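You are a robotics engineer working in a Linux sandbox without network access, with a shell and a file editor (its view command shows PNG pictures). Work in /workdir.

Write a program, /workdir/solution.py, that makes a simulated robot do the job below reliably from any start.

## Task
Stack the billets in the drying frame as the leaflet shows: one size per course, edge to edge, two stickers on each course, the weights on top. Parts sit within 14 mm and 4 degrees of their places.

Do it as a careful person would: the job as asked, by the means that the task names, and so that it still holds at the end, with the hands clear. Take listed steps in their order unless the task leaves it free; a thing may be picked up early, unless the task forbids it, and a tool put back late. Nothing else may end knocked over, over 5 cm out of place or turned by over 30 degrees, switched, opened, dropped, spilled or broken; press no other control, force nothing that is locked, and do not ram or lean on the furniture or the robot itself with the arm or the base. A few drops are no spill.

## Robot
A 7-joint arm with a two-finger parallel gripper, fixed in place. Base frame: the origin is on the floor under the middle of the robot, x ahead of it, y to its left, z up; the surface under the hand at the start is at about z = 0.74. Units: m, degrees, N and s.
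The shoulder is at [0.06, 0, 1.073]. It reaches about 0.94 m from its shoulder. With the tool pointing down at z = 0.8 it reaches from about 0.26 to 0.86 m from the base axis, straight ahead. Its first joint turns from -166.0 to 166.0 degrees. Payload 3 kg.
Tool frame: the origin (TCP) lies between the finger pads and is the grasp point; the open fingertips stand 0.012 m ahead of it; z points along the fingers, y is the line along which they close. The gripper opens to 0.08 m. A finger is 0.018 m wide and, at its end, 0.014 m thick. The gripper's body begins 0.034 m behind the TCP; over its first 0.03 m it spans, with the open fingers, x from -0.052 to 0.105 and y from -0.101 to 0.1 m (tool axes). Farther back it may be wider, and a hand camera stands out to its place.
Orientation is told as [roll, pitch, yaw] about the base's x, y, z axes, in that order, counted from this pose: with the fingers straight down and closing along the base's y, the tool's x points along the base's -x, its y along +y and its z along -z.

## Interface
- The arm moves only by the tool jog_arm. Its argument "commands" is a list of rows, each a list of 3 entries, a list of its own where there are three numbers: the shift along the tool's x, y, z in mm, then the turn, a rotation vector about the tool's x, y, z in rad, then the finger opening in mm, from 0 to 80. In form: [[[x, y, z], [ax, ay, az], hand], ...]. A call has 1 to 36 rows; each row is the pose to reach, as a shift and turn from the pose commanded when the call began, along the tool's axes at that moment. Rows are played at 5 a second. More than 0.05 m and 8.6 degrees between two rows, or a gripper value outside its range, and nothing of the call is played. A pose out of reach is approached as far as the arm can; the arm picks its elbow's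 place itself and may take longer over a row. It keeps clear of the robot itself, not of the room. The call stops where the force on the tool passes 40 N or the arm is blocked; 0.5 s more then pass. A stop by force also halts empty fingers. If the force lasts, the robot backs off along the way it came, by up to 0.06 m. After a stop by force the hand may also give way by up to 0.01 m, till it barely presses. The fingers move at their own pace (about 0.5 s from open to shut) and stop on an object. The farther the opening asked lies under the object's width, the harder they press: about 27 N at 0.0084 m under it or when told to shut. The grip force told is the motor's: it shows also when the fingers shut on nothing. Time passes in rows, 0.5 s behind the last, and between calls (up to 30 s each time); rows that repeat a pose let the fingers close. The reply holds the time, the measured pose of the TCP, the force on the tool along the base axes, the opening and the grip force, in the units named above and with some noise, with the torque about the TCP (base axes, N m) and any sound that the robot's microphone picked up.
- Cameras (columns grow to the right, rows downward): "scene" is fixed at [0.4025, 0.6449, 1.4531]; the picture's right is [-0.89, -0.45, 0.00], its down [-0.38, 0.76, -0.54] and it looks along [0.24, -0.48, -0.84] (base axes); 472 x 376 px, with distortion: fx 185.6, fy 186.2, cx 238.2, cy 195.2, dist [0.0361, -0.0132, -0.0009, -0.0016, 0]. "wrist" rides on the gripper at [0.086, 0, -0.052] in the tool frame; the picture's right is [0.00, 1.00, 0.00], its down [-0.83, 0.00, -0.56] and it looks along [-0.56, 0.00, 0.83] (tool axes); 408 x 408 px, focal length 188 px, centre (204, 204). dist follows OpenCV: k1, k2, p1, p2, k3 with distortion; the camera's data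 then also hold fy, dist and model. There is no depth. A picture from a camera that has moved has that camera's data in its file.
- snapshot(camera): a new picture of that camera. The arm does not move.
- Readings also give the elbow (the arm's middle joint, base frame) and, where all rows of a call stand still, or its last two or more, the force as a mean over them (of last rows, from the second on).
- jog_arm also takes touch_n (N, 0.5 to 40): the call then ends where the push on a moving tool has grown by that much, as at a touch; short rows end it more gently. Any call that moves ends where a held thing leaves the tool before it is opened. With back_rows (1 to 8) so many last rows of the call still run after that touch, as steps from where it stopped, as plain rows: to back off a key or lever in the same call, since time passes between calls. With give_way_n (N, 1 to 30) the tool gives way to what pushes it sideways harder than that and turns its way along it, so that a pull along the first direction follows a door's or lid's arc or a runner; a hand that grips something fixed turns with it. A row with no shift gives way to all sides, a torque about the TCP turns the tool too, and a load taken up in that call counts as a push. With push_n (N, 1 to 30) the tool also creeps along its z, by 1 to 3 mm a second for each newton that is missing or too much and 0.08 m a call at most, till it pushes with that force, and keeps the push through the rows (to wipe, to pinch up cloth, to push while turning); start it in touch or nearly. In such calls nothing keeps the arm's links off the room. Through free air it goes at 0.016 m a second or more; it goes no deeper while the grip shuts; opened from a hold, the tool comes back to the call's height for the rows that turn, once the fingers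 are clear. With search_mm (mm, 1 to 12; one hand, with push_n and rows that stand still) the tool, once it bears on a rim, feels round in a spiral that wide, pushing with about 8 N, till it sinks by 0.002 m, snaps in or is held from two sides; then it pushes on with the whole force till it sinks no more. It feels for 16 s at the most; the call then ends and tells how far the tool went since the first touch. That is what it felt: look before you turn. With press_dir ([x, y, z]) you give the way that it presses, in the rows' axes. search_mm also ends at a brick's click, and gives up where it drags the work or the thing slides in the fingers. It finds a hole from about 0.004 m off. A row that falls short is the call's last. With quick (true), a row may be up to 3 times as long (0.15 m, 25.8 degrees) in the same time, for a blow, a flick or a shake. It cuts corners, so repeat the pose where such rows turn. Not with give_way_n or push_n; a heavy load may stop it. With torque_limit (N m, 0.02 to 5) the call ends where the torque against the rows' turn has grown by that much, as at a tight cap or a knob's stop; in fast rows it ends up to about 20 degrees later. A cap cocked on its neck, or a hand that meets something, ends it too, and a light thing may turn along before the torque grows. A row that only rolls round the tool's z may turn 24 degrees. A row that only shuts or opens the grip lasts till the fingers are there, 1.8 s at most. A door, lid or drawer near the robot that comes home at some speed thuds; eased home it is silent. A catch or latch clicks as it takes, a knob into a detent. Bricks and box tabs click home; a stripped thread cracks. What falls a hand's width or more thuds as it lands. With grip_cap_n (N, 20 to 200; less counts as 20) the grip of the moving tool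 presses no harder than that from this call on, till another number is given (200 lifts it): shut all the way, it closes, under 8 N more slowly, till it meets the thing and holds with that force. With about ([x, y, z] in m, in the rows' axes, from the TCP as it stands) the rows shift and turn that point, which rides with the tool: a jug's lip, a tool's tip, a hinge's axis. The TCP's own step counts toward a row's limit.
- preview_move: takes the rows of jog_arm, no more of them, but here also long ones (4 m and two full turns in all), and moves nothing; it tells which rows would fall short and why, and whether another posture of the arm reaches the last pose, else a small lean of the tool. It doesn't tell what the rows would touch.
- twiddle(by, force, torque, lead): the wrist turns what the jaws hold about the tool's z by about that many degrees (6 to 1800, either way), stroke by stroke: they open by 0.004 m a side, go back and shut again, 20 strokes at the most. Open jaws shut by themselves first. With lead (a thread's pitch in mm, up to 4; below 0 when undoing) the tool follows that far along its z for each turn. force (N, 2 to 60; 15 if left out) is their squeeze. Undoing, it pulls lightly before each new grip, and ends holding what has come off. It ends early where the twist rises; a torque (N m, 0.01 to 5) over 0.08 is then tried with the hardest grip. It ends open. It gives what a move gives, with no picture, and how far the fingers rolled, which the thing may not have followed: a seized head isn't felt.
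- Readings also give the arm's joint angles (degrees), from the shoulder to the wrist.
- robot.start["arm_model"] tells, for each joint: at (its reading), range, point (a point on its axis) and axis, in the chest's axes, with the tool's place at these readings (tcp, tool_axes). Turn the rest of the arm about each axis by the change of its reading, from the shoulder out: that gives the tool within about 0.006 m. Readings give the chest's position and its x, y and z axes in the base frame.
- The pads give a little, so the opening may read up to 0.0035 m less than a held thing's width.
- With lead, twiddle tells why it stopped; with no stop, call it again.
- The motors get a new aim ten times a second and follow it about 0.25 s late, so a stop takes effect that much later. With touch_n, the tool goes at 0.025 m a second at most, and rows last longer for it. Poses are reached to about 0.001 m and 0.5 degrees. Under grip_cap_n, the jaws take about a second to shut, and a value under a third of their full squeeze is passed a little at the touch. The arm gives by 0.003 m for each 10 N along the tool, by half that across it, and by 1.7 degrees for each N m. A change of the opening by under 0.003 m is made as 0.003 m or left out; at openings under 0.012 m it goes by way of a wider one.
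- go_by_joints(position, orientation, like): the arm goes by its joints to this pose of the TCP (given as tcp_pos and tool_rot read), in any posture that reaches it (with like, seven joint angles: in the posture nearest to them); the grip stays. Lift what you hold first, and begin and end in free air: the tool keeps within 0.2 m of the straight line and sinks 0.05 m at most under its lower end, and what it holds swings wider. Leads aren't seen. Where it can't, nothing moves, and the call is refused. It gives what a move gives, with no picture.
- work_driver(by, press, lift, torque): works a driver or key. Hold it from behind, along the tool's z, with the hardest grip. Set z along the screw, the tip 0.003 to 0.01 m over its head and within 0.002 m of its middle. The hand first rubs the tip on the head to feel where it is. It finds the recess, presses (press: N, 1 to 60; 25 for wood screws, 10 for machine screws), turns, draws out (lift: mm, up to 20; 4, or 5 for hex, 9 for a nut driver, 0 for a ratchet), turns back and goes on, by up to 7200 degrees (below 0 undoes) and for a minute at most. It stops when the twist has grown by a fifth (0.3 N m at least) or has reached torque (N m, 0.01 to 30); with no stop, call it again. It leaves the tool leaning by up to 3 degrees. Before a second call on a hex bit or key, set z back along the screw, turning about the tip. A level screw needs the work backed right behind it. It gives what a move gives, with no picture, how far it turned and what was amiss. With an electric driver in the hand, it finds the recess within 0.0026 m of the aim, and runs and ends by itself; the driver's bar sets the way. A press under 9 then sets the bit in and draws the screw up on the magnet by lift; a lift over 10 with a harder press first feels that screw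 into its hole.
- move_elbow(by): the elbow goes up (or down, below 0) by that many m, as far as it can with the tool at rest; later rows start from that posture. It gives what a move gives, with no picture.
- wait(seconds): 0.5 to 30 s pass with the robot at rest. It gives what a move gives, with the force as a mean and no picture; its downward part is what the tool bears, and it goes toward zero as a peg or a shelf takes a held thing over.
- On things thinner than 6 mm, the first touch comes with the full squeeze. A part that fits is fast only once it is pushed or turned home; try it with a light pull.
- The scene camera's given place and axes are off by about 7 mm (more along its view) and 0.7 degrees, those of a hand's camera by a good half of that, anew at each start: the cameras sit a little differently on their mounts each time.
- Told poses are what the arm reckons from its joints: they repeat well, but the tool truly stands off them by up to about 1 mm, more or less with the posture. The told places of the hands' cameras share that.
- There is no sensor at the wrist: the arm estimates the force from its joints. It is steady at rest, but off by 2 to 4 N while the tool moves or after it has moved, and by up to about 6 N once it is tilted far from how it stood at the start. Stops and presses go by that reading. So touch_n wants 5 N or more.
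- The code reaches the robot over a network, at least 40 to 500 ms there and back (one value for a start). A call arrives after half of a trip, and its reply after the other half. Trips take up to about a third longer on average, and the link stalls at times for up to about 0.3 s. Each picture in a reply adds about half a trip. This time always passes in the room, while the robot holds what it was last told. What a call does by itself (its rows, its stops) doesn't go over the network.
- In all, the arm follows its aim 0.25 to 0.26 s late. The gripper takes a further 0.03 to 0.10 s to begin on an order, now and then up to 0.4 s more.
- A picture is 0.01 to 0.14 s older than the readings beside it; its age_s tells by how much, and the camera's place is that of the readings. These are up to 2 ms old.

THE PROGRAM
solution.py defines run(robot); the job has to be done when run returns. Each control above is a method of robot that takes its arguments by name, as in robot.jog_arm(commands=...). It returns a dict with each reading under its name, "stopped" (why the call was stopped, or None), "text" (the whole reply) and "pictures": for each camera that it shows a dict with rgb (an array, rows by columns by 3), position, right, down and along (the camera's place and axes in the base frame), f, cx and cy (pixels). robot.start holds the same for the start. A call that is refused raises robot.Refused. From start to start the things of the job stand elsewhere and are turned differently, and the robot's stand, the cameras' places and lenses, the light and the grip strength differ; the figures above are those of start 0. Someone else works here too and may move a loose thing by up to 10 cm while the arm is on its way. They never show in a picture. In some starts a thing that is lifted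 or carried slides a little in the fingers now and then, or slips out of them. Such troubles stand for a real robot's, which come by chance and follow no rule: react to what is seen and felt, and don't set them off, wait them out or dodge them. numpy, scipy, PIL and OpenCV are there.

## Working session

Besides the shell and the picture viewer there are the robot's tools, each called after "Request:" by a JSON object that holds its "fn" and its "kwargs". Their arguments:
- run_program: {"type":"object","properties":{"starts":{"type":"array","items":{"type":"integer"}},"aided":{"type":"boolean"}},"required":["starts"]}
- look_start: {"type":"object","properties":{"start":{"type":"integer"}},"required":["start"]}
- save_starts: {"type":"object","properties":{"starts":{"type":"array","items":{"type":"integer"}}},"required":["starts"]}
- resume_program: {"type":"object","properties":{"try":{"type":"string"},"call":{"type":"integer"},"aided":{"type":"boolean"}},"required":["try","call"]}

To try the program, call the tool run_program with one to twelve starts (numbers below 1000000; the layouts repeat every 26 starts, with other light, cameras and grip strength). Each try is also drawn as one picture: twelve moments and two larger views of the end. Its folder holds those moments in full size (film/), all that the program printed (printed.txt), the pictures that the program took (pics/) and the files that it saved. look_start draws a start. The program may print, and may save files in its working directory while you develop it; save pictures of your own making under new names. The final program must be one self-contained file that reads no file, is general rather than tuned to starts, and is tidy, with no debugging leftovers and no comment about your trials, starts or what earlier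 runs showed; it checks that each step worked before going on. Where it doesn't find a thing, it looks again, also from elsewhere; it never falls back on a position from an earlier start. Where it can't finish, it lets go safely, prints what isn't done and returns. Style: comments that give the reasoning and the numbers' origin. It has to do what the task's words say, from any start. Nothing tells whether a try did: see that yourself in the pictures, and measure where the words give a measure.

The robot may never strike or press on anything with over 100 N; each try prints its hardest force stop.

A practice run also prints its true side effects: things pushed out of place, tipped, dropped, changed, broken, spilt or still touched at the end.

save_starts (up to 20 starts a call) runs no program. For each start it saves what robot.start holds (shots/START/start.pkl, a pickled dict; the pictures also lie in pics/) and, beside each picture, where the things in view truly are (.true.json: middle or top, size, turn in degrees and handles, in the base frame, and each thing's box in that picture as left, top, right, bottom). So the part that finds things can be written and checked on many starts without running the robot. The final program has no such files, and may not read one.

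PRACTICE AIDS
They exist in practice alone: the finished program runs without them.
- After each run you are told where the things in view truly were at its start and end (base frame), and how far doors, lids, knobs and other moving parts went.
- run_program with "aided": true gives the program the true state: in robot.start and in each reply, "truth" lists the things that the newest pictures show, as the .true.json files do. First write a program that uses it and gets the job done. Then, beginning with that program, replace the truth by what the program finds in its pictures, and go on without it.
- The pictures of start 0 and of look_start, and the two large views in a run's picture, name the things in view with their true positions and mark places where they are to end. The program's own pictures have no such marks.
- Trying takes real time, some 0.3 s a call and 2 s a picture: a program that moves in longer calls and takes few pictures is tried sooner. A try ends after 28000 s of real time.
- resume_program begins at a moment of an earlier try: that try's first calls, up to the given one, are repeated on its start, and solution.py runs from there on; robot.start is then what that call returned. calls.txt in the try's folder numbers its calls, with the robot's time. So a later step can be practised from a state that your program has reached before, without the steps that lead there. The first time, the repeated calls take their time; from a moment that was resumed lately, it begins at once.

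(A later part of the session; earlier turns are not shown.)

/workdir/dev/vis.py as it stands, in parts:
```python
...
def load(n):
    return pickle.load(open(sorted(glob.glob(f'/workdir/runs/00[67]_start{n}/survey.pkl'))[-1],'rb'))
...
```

View /workdir/v/a.png

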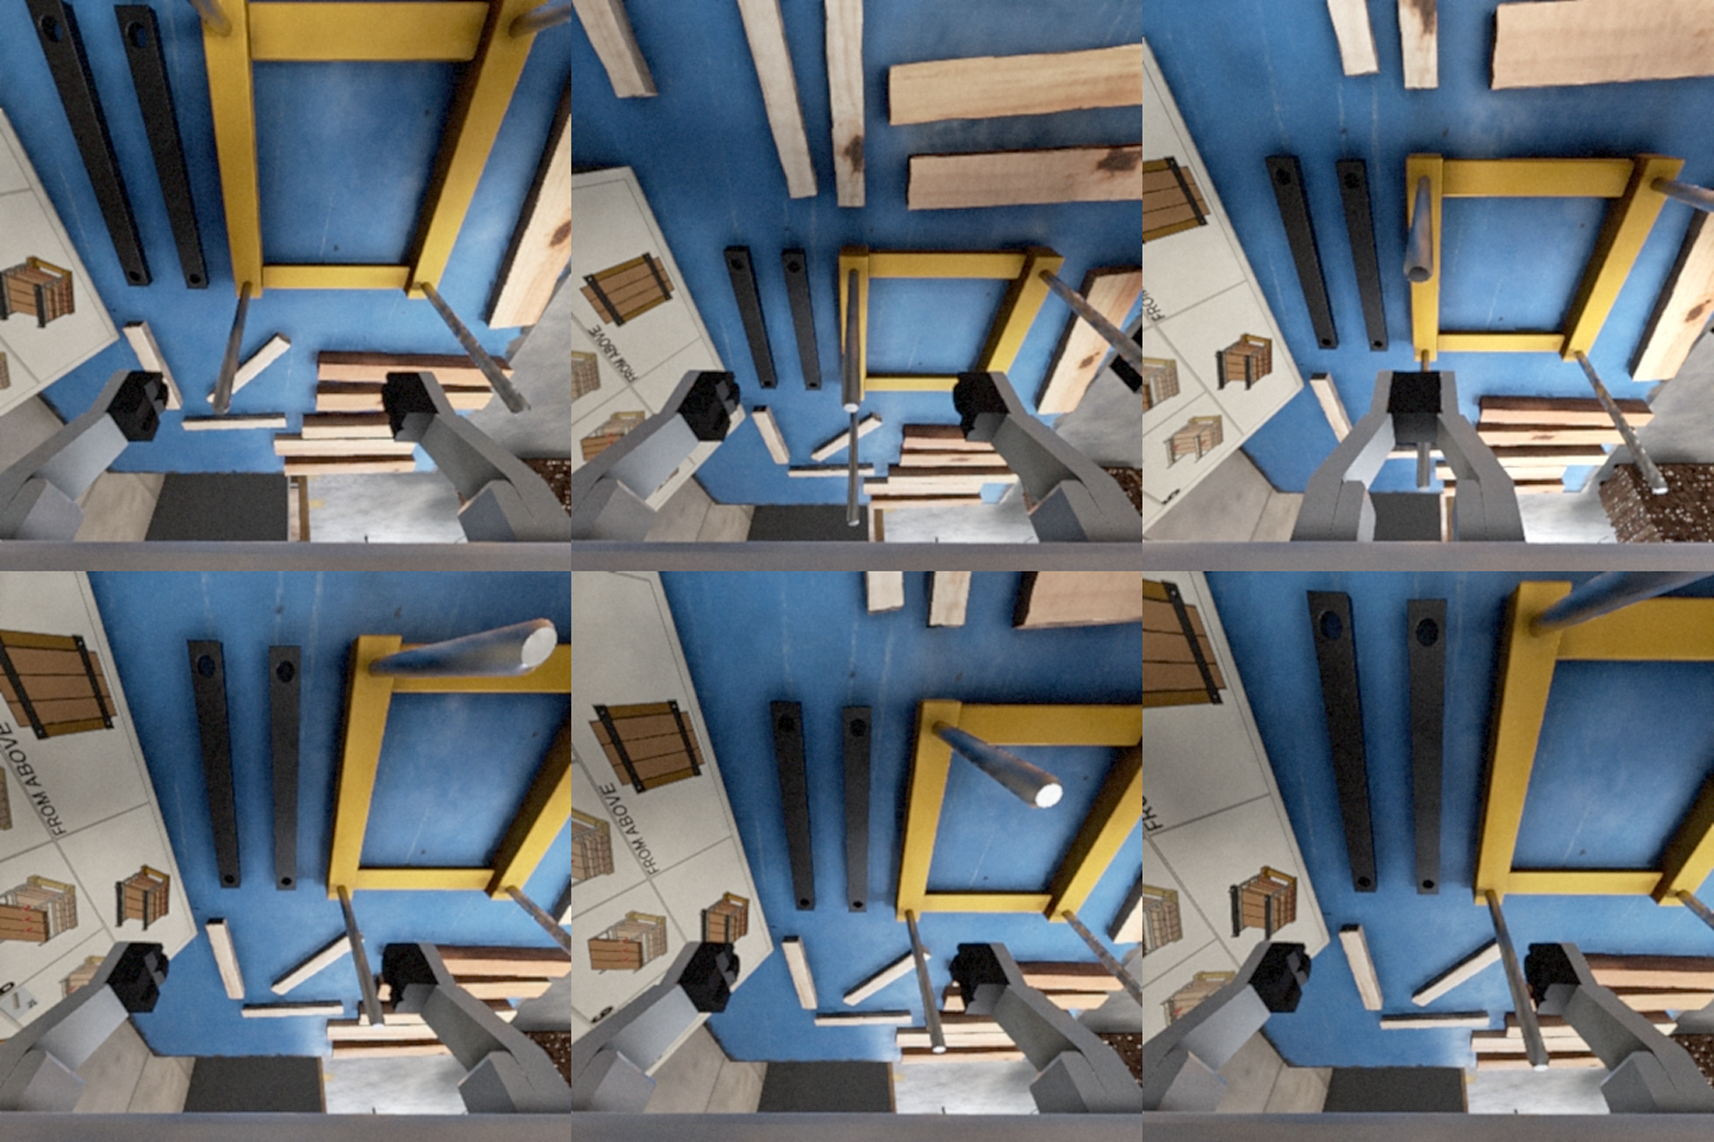

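Request:
{"fn": "save_starts", "kwargs": {"starts": [1001,2002,3003,4004,5005,6006,7007,8008,9009,10010,11011,12012]}}

```text
shots/1001: start.pkl, pics/000_scene.true.json, pics/000_wrist.true.json
shots/2002: start.pkl, pics/000_scene.true.json, pics/000_wrist.true.json
shots/3003: start.pkl, pics/000_scene.true.json, pics/000_wrist.true.json
shots/4004: start.pkl, pics/000_scene.true.json, pics/000_wrist.true.json
shots/5005: start.pkl, pics/000_scene.true.json, pics/000_wrist.true.json
shots/6006: start.pkl, pics/000_scene.true.json, pics/000_wrist.true.json
shots/7007: start.pkl, pics/000_scene.true.json, pics/000_wrist.true.json
shots/8008: start.pkl, pics/000_scene.true.json, pics/000_wrist.true.json
shots/9009: start.pkl, pics/000_scene.true.json, pics/000_wrist.true.json
shots/10010: start.pkl, pics/000_scene.true.json, pics/000_wrist.true.json
shots/11011: start.pkl, pics/000_scene.true.json, pics/000_wrist.true.json
shots/12012: start.pkl, pics/000_scene.true.json, pics/000_wrist.true.json
```

```bash
cd /workdir && python -c "
import cv2,numpy as np,json
N=[1001, 2002, 3003, 4004, 5005, 6006, 7007, 8008, 9009, 10010, 11011, 12012]
I=[cv2.resize(cv2.imread(f'shots/{n}/pics/000_scene.png'),(400,319)) for n in N]
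cv2.imwrite('v/a.png',np.vstack([np.hstack(I[i:i+4]) for i in (0,4,8)]))
for n in N[:6]:
    a=json.load(open(f'shots/{n}/pics/000_scene.true.json'))['things'];b=json.load(open(f'shots/{n%26}/pics/000_scene.true.json'))['things']
    print(n,n%26,a[0]['centre'],a[0]['yaw'],b[0]['centre'],b[0]['yaw'],a[1]['centre'],b[1]['centre'])
"
```

```text
1001 13 [0.363, 0.309, 0.83] -129.0 [0.363, 0.309, 0.83] -129.0 [0.181, 0.493, 0.755] [0.181, 0.493, 0.755]
2002 0 [0.529, 0.061, 0.83] -91.0 [0.529, 0.06, 0.83] -91.0 [0.404, 0.327, 0.755] [0.404, 0.327, 0.755]
3003 13 [0.363, 0.309, 0.83] -129.0 [0.363, 0.309, 0.83] -129.0 [0.181, 0.493, 0.755] [0.181, 0.493, 0.755]
4004 0 [0.529, 0.061, 0.83] -91.0 [0.529, 0.06, 0.83] -91.0 [0.404, 0.327, 0.755] [0.404, 0.327, 0.755]
5005 13 [0.363, 0.309, 0.83] -129.0 [0.363, 0.309, 0.83] -129.0 [0.181, 0.493, 0.755] [0.181, 0.493, 0.755]
6006 0 [0.529, 0.06, 0.83] -91.0 [0.529, 0.06, 0.83] -91.0 [0.404, 0.327, 0.755] [0.404, 0.327, 0.755]
```

View /workdir/v/a.png

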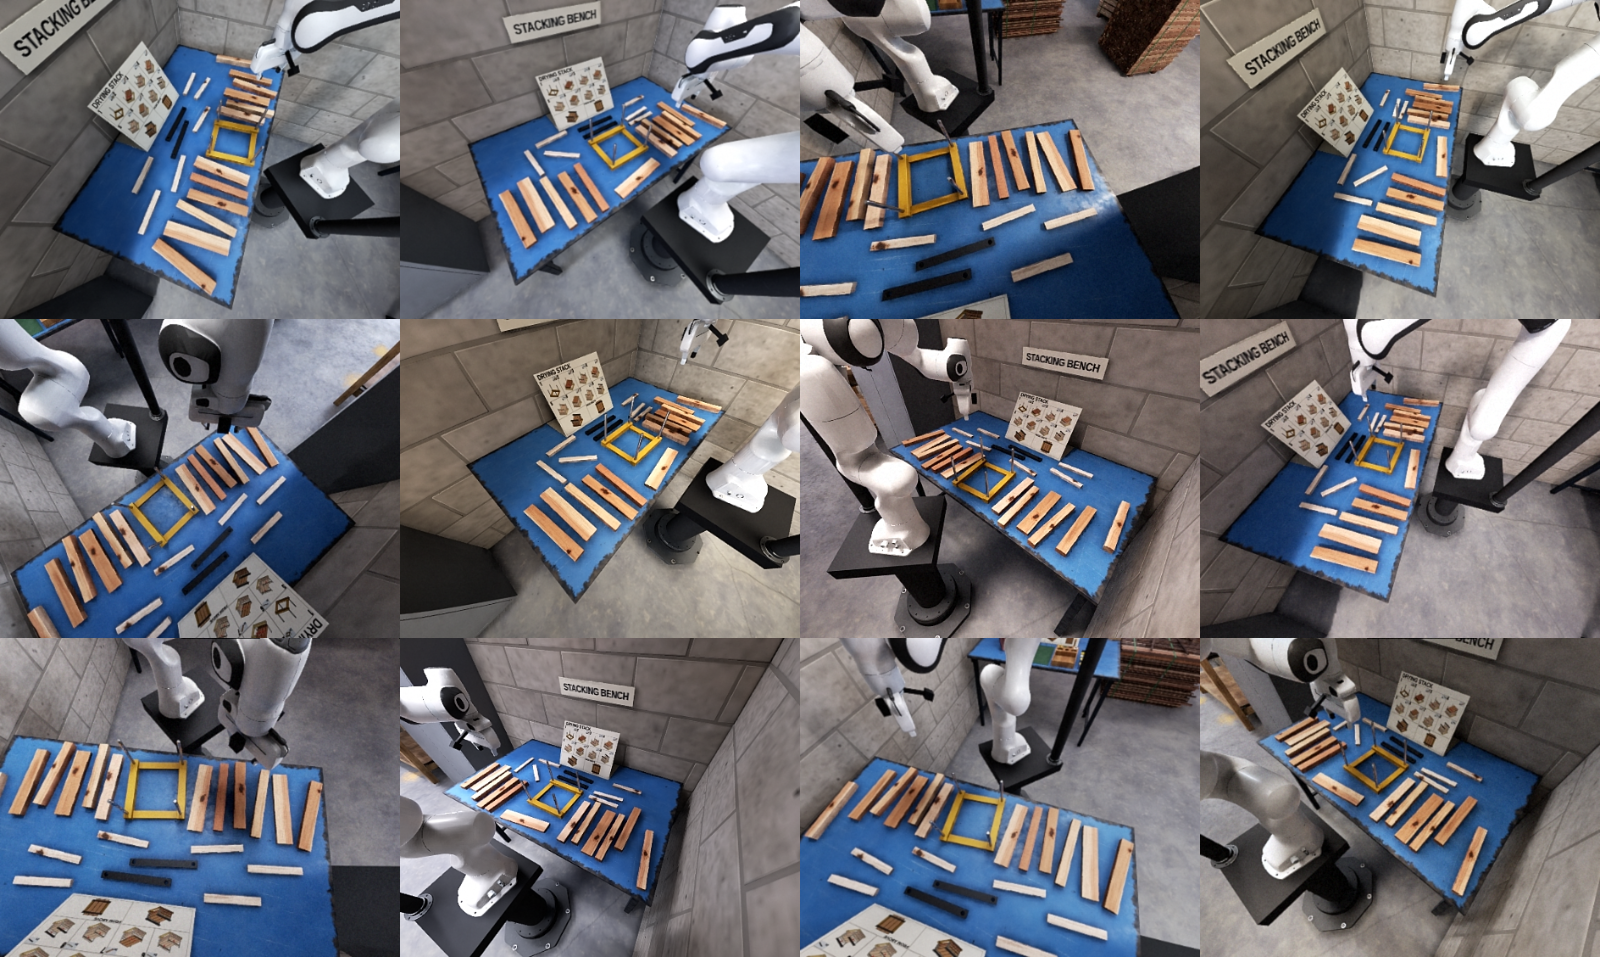

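```bash
mkdir -p /workdir/src && cd /workdir && cat > src/a_head.py <<'E'
"""Stacks the billets, stickers and weights in the drying frame.

The wrist camera maps the bench. Every grip, push and set-down is checked against a box model of
the hand and of the room before it is made, and by touch or by a picture afterwards.
Lengths are in m and angles in rad unless a name or comment says otherwise.
"""
import itertools
import re

import cv2
import numpy as np
from scipy.optimize import least_squares
from scipy.spatial.transform import Rotation

# ---------------------------------------------------------------------------------- the job

TABLE = 0.74
# Length, width and height of the parts, as measured on the bench.
SIZES = {
    "square billet": (0.280, 0.035, 0.030),
    "narrow billet": (0.280, 0.044, 0.024),
    "wide billet": (0.280, 0.058, 0.018),
    "sticker": (0.192, 0.025, 0.016),
    "weight": (0.250, 0.026, 0.012),
}
# The leaflet's steps, from the bottom up.
LAYERS = [("square billet", 5), ("sticker", 2), ("narrow billet", 4), ("sticker", 2),
          ("wide billet", 3), ("sticker", 2), ("weight", 2)]

# The frame's x runs along the billets. Two bearers lie across it, joined by two low rails, and
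# a post stands on each end of each bearer. Stickers and weights lie right above the bearers.
BEARER_X, POST_Y = 0.100, 0.106
BEARER = (0.030, 0.250, 0.030)
RAIL = (0.170, 0.030, 0.016)
POST = (0.012, 0.012, 0.180)

# Bench top (depth, width) and leaflet board (height, width), which leans back from the robot.
BENCH = (0.80, 1.35)
LEAFLET = (0.30, 0.42)
LEAFLET_LEAN = np.radians(30)
E
cat > src/b_geometry.py <<'E'

# --------------------------------------------------------------------------------- geometry

UP = np.array([0.0, 0.0, 1.0])
SIGNS = np.array(list(itertools.product((-1.0, 1.0), repeat=3)))


def turn(axis, angle):
    return Rotation.from_euler(axis, angle).as_matrix()


def wrap(angle, period=2 * np.pi):
    return (angle + period / 2) % period - period / 2


class Box:
    """An oriented box. A part's x runs along its length, y across it and z up."""

    def __init__(self, centre, axes, size, kind=None):
        self.centre = np.array(centre, float)
        self.axes = axes
        self.size = np.array(size, float)
        self.kind = kind

    @classmethod
    def lying(cls, x, y, yaw, size, kind=None, floor=TABLE):
        return cls((x, y, floor + size[2] / 2), turn("z", yaw), size, kind)

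    @property
    def yaw(self):
        return np.arctan2(self.axes[1, 0], self.axes[0, 0])

    @property
    def top(self):
        return self.centre[2] + self.size[2] / 2

    def point(self, *local):
        return self.centre + self.axes @ local

    def local(self, points):
        return (points - self.centre) @ self.axes

    def corners(self):
        return self.centre + (SIGNS * self.size / 2) @ self.axes.T

    def grown(self, by):
        return Box(self.centre, self.axes, self.size + 2 * np.asarray(by), self.kind)

    def shifted(self, by):
        return Box(self.centre + by, self.axes, self.size, self.kind)

    def inside(self, *local, size, kind=None):
        """A box with the same axes, placed by this box's coordinates."""
        return Box(self.point(*local), self.axes, size, kind)


def frame_pieces(frame):
    """Bearers and rails of a frame that is given as a flat box at table height."""
    bearers = [frame.inside(s * BEARER_X, 0, BEARER[2] / 2, size=BEARER) for s in (-1, 1)]
    return bearers + [frame.inside(0, s * POST_Y, RAIL[2] / 2, size=RAIL) for s in (-1, 1)]


def frame_posts(frame):
    return [frame.inside(a * BEARER_X, b * POST_Y, POST[2] / 2, size=POST)
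            for a in (-1, 1) for b in (-1, 1)]


def flat(x, y, yaw, size=(0, 0)):
    return Box((x, y, TABLE), turn("z", yaw), (*size, 0))
E
cat > src/c_vision.py <<'E'

# ----------------------------------------------------------------------------------- vision

# The wrist camera's nominal place and axes (right, down, along) in the tool frame.
CAMERA_AT = np.array([0.086, 0.0, -0.0515])
CAMERA_AXES = np.array([[0, -0.8269, -0.5623], [1, 0, 0], [0, -0.5623, 0.8269]])

# Maps of the bench: 2 mm cells, rows along the base's y and columns along its x.
CELL = 0.002
MAP_ORIGIN = np.array([-0.5, -1.2])
MAP_SHAPE = (1200, 900)


def to_cells(points):
    return (np.asarray(points)[..., :2] - MAP_ORIGIN) / CELL


def from_cells(cells):
    return np.asarray(cells) * CELL + MAP_ORIGIN


def fill(image, points, value=1):
    """Fills the convex hull of the points, which are given to a fraction of a pixel."""
    hull = cv2.convexHull(np.round(np.clip(points, -5000, 5000) * 8).astype(np.int32))
    cv2.fillConvexPoly(image, hull, value, shift=3)


def footprints(boxes):
    image = np.zeros(MAP_SHAPE, np.uint8)
    for box in boxes:
        fill(image, to_cells(box.corners()))
    return image > 0


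def sample(image, pixels, outside):
    grid = pixels.reshape(len(pixels), -1, 2).astype(np.float32)
    values = cv2.remap(image, grid, None, cv2.INTER_LINEAR, borderValue=outside)
    return values.reshape(pixels.shape[:-1])


class View:
    """One wrist picture. `mount` corrects the camera's told place and axes, in its own axes."""

    def __init__(self, picture, opening, mount):
        red, green, blue = picture["rgb"].astype(np.float32).transpose(2, 0, 1)
        # Everything on the bench is warmer than its blue top. The difference gives the sharpest
        # edges; the ratio is the same in shade and in light.
        self.warmth = red - blue
        self.tint = cv2.GaussianBlur(100 * (red - blue) / (red + blue + 40), (0, 0), 0.5)
        self.yellow = 100 * (2 * green - red - blue) / (red + green + blue + 60)
        self.light = (red + green + blue) / 3
        self.focal = picture["f"]
        self.middle = np.array([picture["cx"], picture["cy"]]) - 0.5
        self.told_eye = np.array(picture["position"])
        told = np.column_stack([picture["right"], picture["down"], picture["along"]])
        self.told_axes = Rotation.from_matrix(told).as_matrix()
        axes = self.told_axes @ CAMERA_AXES.T
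        self.tool = Box(self.told_eye - axes @ CAMERA_AT, axes, (0, 0, 0))
        self.opening = opening
        self.set_mount(mount)

    def set_mount(self, mount):
        self.eye = self.told_eye + self.told_axes @ mount[:3]
        self.axes = self.told_axes @ Rotation.from_rotvec(mount[3:]).as_matrix()

    def project(self, points):
        local = (points - self.eye) @ self.axes
        return local[..., :2] / np.maximum(local[..., 2:], 1e-3) * self.focal + self.middle

    def hidden(self, boxes=()):
        """Pixels that the hand or one of the boxes covers."""
        half = self.opening / 2
        hand = [self.tool.inside(0, 0, -0.043, size=(0.066, 0.2, 0.022))]
        for side in (-1, 1):
            hand.append(self.tool.inside(0, side * (half + 0.007), 0, size=(0.03, 0.026, 0.036)))
            hand.append(self.tool.inside(0, side * (half + 0.018), -0.022, size=(0.03, 0.03, 0.036)))
        image = np.zeros(self.light.shape, np.uint8)
        for box in [*hand, *boxes]:
            fill(image, self.project(box.corners()))
        return image

    def from_above(self, image, height, boxes=()):
        """The image laid on the map at this height; NaN where it is hidden or seen too flatly."""
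        lens = np.array([[self.focal, 0, self.middle[0]], [0, self.focal, self.middle[1]], [0, 0, 1]])
        plane = np.column_stack([(CELL, 0, 0), (0, CELL, 0), (*MAP_ORIGIN, height) - self.eye])
        image = np.where(self.hidden(boxes), np.nan, image).astype(np.float32)
        laid = cv2.warpPerspective(image, lens @ self.axes.T @ plane, MAP_SHAPE[::-1],
                                   flags=cv2.INTER_LINEAR | cv2.WARP_INVERSE_MAP, borderValue=np.nan)
        near = np.zeros(MAP_SHAPE, np.uint8)
        radius = int(1.5 * (self.eye[2] - height) / CELL)
        cv2.circle(near, tuple(int(v) for v in to_cells(self.eye)), radius, 1, -1)
        laid[near == 0] = np.nan
        return laid


def carve(views, feature, boxes=()):
    """The least value of a feature that any view sees at each cell, half a sticker above the bench.

    A part hides the blue behind it in one view only, so the least warmth leaves its footprint.
    """
    least = np.full(MAP_SHAPE, np.nan, np.float32)
    for view in views:
        least = np.fmin(least, view.from_above(getattr(view, feature), TABLE + 0.008, boxes))
    return least


def outline(box, eye):
    """Points 8 mm apart on the edges that bound the box as the eye sees it, with their axes."""
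    seen = box.local(eye) / (box.size / 2)
    points, along = [], []
    for k in range(3):
        i, j = (k + 1) % 3, (k + 2) % 3
        steps = np.linspace(-1, 1, max(int(box.size[k] / 0.008), 2) + 1)[1:-1]
        for a, b in itertools.product((-1, 1), repeat=2):
            if (a * seen[i] > 1) != (b * seen[j] > 1):
                edge = np.empty((len(steps), 3))
                edge[:, i], edge[:, j], edge[:, k] = a, b, steps
                points.append(edge)
                along += [k] * len(steps)
    return np.vstack(points) * box.size / 2, np.array(along)


def find_edges(view, box, others, reach):
    """Seeks the step from warm to blue within `reach` pixels of the box's outline.

    Returns, for each outline point in plain view: its place on the box, the pixel of the step,
    the outward normal and whether there is a step at all.
    """
    local, along = outline(box, view.eye)
    points = box.centre + local @ box.axes.T
    pixels = view.project(points)
    tangent = view.project(points + 1e-3 * box.axes.T[along]) - pixels
    normal = tangent[:, ::-1] * (1, -1) / (np.linalg.norm(tangent, axis=1, keepdims=True) + 1e-9)
    inward = view.project(points - 1e-3 * np.sign(local) * (np.eye(3)[along] == 0) @ box.axes.T)
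    normal *= np.sign(((pixels - inward) * normal).sum(1))[:, None]

    def across(steps):
        return pixels[:, None] + np.asarray(steps)[:, None] * normal[:, None]

    steps = np.arange(-reach - 1, reach + 1.01, 0.5)
    profile = sample(view.warmth, across(steps), np.nan)
    covered = sample(view.hidden(others).astype(np.float32), across([-2, 0, 2, 3.5]), 1).max(1)
    plain = (covered < 0.1) & np.isfinite(profile).all(1) & ((points - view.eye) @ view.axes[:, 2] > 0.02)
    drop = np.nan_to_num(profile[:, :-4] - profile[:, 4:])
    best = np.clip(drop.argmax(1), 1, drop.shape[1] - 2)
    before, peak, after = (drop[np.arange(len(best)), best + d] for d in (-1, 0, 1))
    offset = steps[best + 2] + 0.25 * (before - after) / np.minimum(before - 2 * peak + after, -1e-6)
    # 12 grey levels are about four times the cameras' grain.
    found = (peak > 12) & (peak >= before) & (peak >= after)
    return local[plain], (pixels + offset[:, None] * normal)[plain], normal[plain], found[plain]


def fit_edges(views, build, start, others, reaches):
    """Adjusts the numbers from which `build` makes boxes till their outlines lie on the edges.

    Returns the numbers and, for each outline point in plain view, its miss in pixels.
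    """
    numbers = np.array(start, float)
    for reach in reaches:
        boxes = build(numbers)
        edges = [(view, i, *find_edges(view, box, boxes[:i] + boxes[i + 1:] + others, reach))
                 for view in views for i, box in enumerate(boxes)]
        found = np.concatenate([edge[5] for edge in edges] + [np.zeros(0, bool)])
        if found.sum() < 12:
            return numbers, np.full(max(len(found), 1), np.inf)

        def misses(trial):
            boxes = build(trial)
            return np.concatenate([
                ((view.project(boxes[i].centre + local @ boxes[i].axes.T) - pixels) * normal).sum(1)
                for view, i, local, pixels, normal, _ in edges])

        # The weak pull towards the start holds what the edges in view leave open.
        numbers = least_squares(lambda trial: np.r_[misses(trial)[found], 20 * (trial - start)], numbers,
                                loss="cauchy", f_scale=reach / 5, x_scale=1e-3, max_nfev=15).x
    return numbers, np.where(found, abs(misses(numbers)), np.inf)
E
cat > dev/lib.py <<'E'
import glob,pickle,time,sys
for f in sorted(glob.glob('/workdir/src/*.py')): exec(compile(open(f).read(),f,'exec'))
def load(n): return pickle.load(open(sorted(glob.glob(f'/workdir/runs/*_start{n}/survey.pkl'))[-1],'rb'))
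STARTS=[0,2,4,5,6,7,12,13,16,17,19,23]
def tbox(t):
    s=t['size'];return Box(t['centre'],turn('z',np.radians(t['yaw']+90)),(s[1],s[0],s[2]),t['name'].replace('short ',''))
def show(ims,cols,path='/workdir/v/a.png',scale=1):
    h=max(i.shape[0] for i in ims);w=max(i.shape[1] for i in ims)
    ims=[cv2.copyMakeBorder(i,0,h-i.shape[0],0,w-i.shape[1],0) for i in ims];ims+=[ims[0]*0]*(-len(ims)%cols)
    cv2.imwrite(path,cv2.resize(np.vstack([np.hstack(ims[i:i+cols]) for i in range(0,len(ims),cols)]),None,fx=scale,fy=scale,interpolation=cv2.INTER_AREA if scale<1 else cv2.INTER_CUBIC))
def col(m,lo,hi):
    o=cv2.applyColorMap(np.clip((np.nan_to_num(m)-lo)/(hi-lo)*255,0,255).astype('u1'),cv2.COLORMAP_TURBO);o[np.isnan(m)]=0;return o
E
cat > dev/t1.py <<'E'
exec(open('/workdir/dev/lib.py').read())
for n in STARTS:
    o=load(n);V=[View(x['pic'],.08,np.zeros(6)) for x in o];f=tbox(o[0]['truth'][0]);oth=[tbox(t) for t in o[0]['truth'][1:]]
    use=[v for v in V if np.hypot(*(v.eye-f.centre)[:2])<.33]
    def build(x):
        for v in use: v.set_mount(x[3:9])
        F=flat(*x[:3]);b=(x[9],x[10],x[11]);r=(2*x[12]-x[9],x[13],x[14])
        return [F.inside(s*x[12],0,b[2]/2,size=b) for s in(-1,1)]+[F.inside(0,s*x[15],r[2]/2,size=r) for s in(-1,1)]
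    t=time.time()
    x,m=fit_edges(use,build,np.r_[f.centre[:2],f.yaw,np.zeros(6),.03,.25,.03,.1,.03,.016,.106],[b.grown(.003) for b in frame_posts(flat(*f.centre[:2],f.yaw))],(10,6,3,2.5))
    print(n,len(m),(m<1).mean().round(2),np.median(m).round(2),((x[:2]-f.centre[:2])*1e3).round(1),(x[3:6]*1e3).round(1),(x[9:]*1e3).round(1),round(time.time()-t,1))
E
python dev/t1.py
```

```text
0 1744 0.7 0.36 [ 0.2 -1.1] [3.2 0.8 4.1] [ 30.  250.   28.4 100.   30.   12.9 106.1] 2.0
2 1783 0.78 0.29 [0.2 0.7] [-5.4 -1.2 -7.9] [ 30.  250.   28.9  99.9  30.   12.7 106. ] 1.9
4 1731 0.71 0.31 [-0.2 -0.7] [-4.8  3.1 -3.7] [ 30.  250.   28.1 100.1  30.   12.3 105.9] 2.1
5 1742 0.74 0.37 [-1.5  0.2] [-0.3 -0.1 -2. ] [ 30.  250.   29.4  99.9  30.   13.  105.8] 2.1
6 1697 0.89 0.34 [-0.3 -0. ] [-0.1 -0.  -4. ] [ 30.  250.   27.8 100.   30.   13.4 106. ] 1.4
7 1723 0.75 0.33 [-0.2  0.3] [ 0.1 -1.5 -0.6] [ 30.  250.   31.1  99.9  30.   15.6 105.9] 1.9
12 1719 0.73 0.33 [ 0.5 -0.6] [ 1.6 -1.9  9.6] [ 30.  250.   27.4 100.   30.   11.6 106.1] 2.1
13 1730 0.73 0.32 [0.1 0.6] [ 0.5 -4.1  0.9] [ 30.  250.   29.1 100.1  30.   11.4 105.9] 2.2
16 1729 0.69 0.58 [ 0.9 -0.3] [-5.1 -4.2 -0.4] [ 30.  250.   33.5  99.7  30.   13.8 105.9] 2.1
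17 1758 0.79 0.36 [-0.7 -0.4] [ 1.  -0.9  6.5] [ 30.  250.   29.6  99.9  30.   13.7 106. ] 2.5
19 1544 0.7 0.41 [0.1 0. ] [-1.8 -1.1 -4.3] [ 30.  250.   30.4  99.8  30.   12.1 106. ] 1.8
23 1709 0.76 0.35 [0.  0.2] [ 4.2 -1.1 -3.3] [ 30.  250.   27.5 100.1  30.   13.6 106. ] 2.4
```

```bash
cd /workdir && python - <<'E'
s=open('src/c_vision.py').read()
s=s.replace("    return np.vstack(points) * box.size / 2, np.array(along)","    return np.vstack(points), np.array(along)")
s=s.replace('''    """Points 8 mm apart on the edges that bound the box as the eye sees it, with their axes."""''','''    """Points 8 mm apart on the edges that bound the box as the eye sees it, with their axes.

    The points are given in half sizes of the box.
    """''')
s=s.replace("    points = box.centre + local @ box.axes.T\n","    points = box.at(local)\n")
s=s.replace("view.project(boxes[i].centre + local @ boxes[i].axes.T)","view.project(boxes[i].at(local))")
s=s.replace("inward = view.project(points - 1e-3 * np.sign(local) * (np.eye(3)[along] == 0) @ box.axes.T)","inward = view.project(box.at(local * np.eye(3)[along]))")
open('src/c_vision.py','w').write(s)
s=open('src/b_geometry.py').read()
s=s.replace('''    def corners(self):
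        return self.centre + (SIGNS * self.size / 2) @ self.axes.T
''','''    def at(self, shares):
        """Points that are given in half sizes from the middle."""
        return self.centre + (shares * self.size / 2) @ self.axes.T

    def corners(self):
        return self.at(SIGNS)
''')
open('src/b_geometry.py','w').write(s)
E
sed -i 's/b=(x\[9\],x\[10\],x\[11\])/b=(x[9],x[10],.03)/' dev/t1.py; python dev/t1.py
```

```text
0 1752 0.9 0.34 [ 0.1 -1.2] [ 3.5 -0.2  5.8] [ 29.  248.2  30.   99.9  28.3  14.5 106.2] 2.2
2 1769 0.91 0.3 [0.2 0.7] [-5.4 -2.  -6.8] [ 28.8 248.2  30.   99.9  28.5  14.2 106.1] 2.1
4 1723 0.92 0.26 [-0.3 -0.7] [-5.7  2.4 -2.1] [ 28.  248.9  30.   99.8  29.6  13.1 106.1] 1.9
5 1695 0.89 0.3 [-1.7  0.4] [-0.  -0.  -0.3] [ 28.5 247.6  30.   99.8  28.2  15.  106. ] 2.1
6 1678 0.9 0.26 [-0.3  0.1] [-0.1  0.4 -3.6] [ 28.4 248.5  30.   99.7  28.6  13.9 106.1] 2.0
7 1714 0.89 0.31 [-0.2  0.5] [ 0.  -2.7  1.5] [ 28.1 248.1  30.   99.8  28.3  14.8 106. ] 1.9
12 1715 0.87 0.28 [ 0.5 -0.5] [ 1.4 -2.4 10.3] [ 28.2 249.   30.   99.8  29.3  13.3 106.2] 2.1
13 1720 0.84 0.31 [-0.1  0.7] [ 0.2 -3.2  2.4] [ 28.7 249.   30.  100.   29.7  13.6 106. ] 2.3
16 1707 0.87 0.31 [ 0.7 -0.1] [-2.3 -3.4  2.7] [ 28.7 248.1  30.   99.9  28.5  14.  106. ] 1.9
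17 1739 0.9 0.32 [-0.9 -0.4] [ 1.5 -1.7  8. ] [ 28.8 248.2  30.   99.8  28.9  14.3 106. ] 1.9
19 1535 0.89 0.23 [ 0.2 -0.1] [-1.9  0.4 -1.7] [ 28.5 248.3  30.   99.8  28.6  14.3 106.1] 2.5
23 1686 0.84 0.27 [-0.1  0.4] [ 4.1 -0.7 -1.9] [ 27.7 248.7  30.  100.   28.9  14.  106.1] 2.4
```

```bash
cd /workdir && sed -i 's/RAIL = (0.170, 0.030, 0.016)/RAIL = (0.170, 0.030, 0.015)/' src/a_head.py && python - <<'E'
s=open('src/c_vision.py').read()
s=s.replace("""    offset = steps[best + 2] + 0.25 * (before - after) / np.minimum(before - 2 * peak + after, -1e-6)
""","""    offset = steps[best + 2] + 0.25 * (before - after) / np.minimum(before - 2 * peak + after, -1e-6)
    offset += 0.4  # the shade at a thing's foot puts the step this far inside its true outline
""")
open('src/c_vision.py','w').write(s)
E
cat > dev/t2.py <<'E'
exec(open('/workdir/dev/lib.py').read())
ims=[]
for n in STARTS:
    o=load(n);V=[View(x['pic'],.08,np.zeros(6)) for x in o];f=tbox(o[0]['truth'][0])
    use=[v for v in V if np.hypot(*(v.eye-f.centre)[:2])<.33]
    def build(x):
        for v in use: v.set_mount(x[3:9])
        return frame_pieces(flat(*x[:3]))
    x,m=fit_edges(use,build,np.r_[f.centre[:2],f.yaw,np.zeros(6)],[b.grown(.003) for b in frame_posts(flat(*f.centre[:2],f.yaw))],(10,6,3,2.5))
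    print(n,len(m),(m<1).mean().round(2),np.median(m).round(2),((x[:2]-f.centre[:2])*1e3).round(1),(x[3:6]*1e3).round(1))
    pickle.dump(x,open(f'dev/cal{n}.pkl','wb'))
    if n in (0,6,16):
        for v in V: v.set_mount(x[3:9])
        P=[b.grown(.003) for b in frame_posts(flat(*x[:3]))]
        t=time.time();T=carve(V,'tint',P);print(time.time()-t)
        for im in (col(T,-60,50),col(carve(V,'light',P),0,200),col(carve(V,'yellow',P),-30,40)):
            ys,xs=np.where(np.isfinite(T));ims.append(im[ys.min():ys.max(),xs.min():xs.max()].transpose(1,0,2)[::-1,::-1])
show(ims,3,scale=.62)
E
python dev/t2.py
```

```text
0 1762 0.9 0.31 [ 0.  -1.2] [ 3.3 -0.3  5.2]
0.3800792694091797
2 1783 0.92 0.29 [0.2 0.7] [-5.6 -2.2 -7.4]
4 1735 0.9 0.28 [-0.2 -0.7] [-6.   2.3 -2.7]
5 1752 0.93 0.32 [-1.7  0.4] [ 0.  -1.5 -1.2]
6 1691 0.93 0.28 [-0.3 -0. ] [-0.3  0.5 -4.4]
0.3566253185272217
7 1722 0.92 0.31 [-0.3  0.4] [-0.2 -4.5  0.5]
12 1728 0.89 0.26 [ 0.5 -0.5] [ 2.2 -2.1  9.8]
13 1733 0.87 0.31 [-0.   0.7] [ 0.2 -3.5  2.3]
16 1723 0.91 0.31 [ 0.7 -0.1] [-2.4 -4.5  1.9]
0.4087247848510742
17 1763 0.9 0.31 [-0.9 -0.4] [ 1.4 -2.1  7.2]
19 1545 0.94 0.26 [ 0.2 -0.1] [-2.1 -1.6 -3. ]
23 1709 0.87 0.3 [0.  0.3] [ 3.8 -1.6 -2.9]
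```

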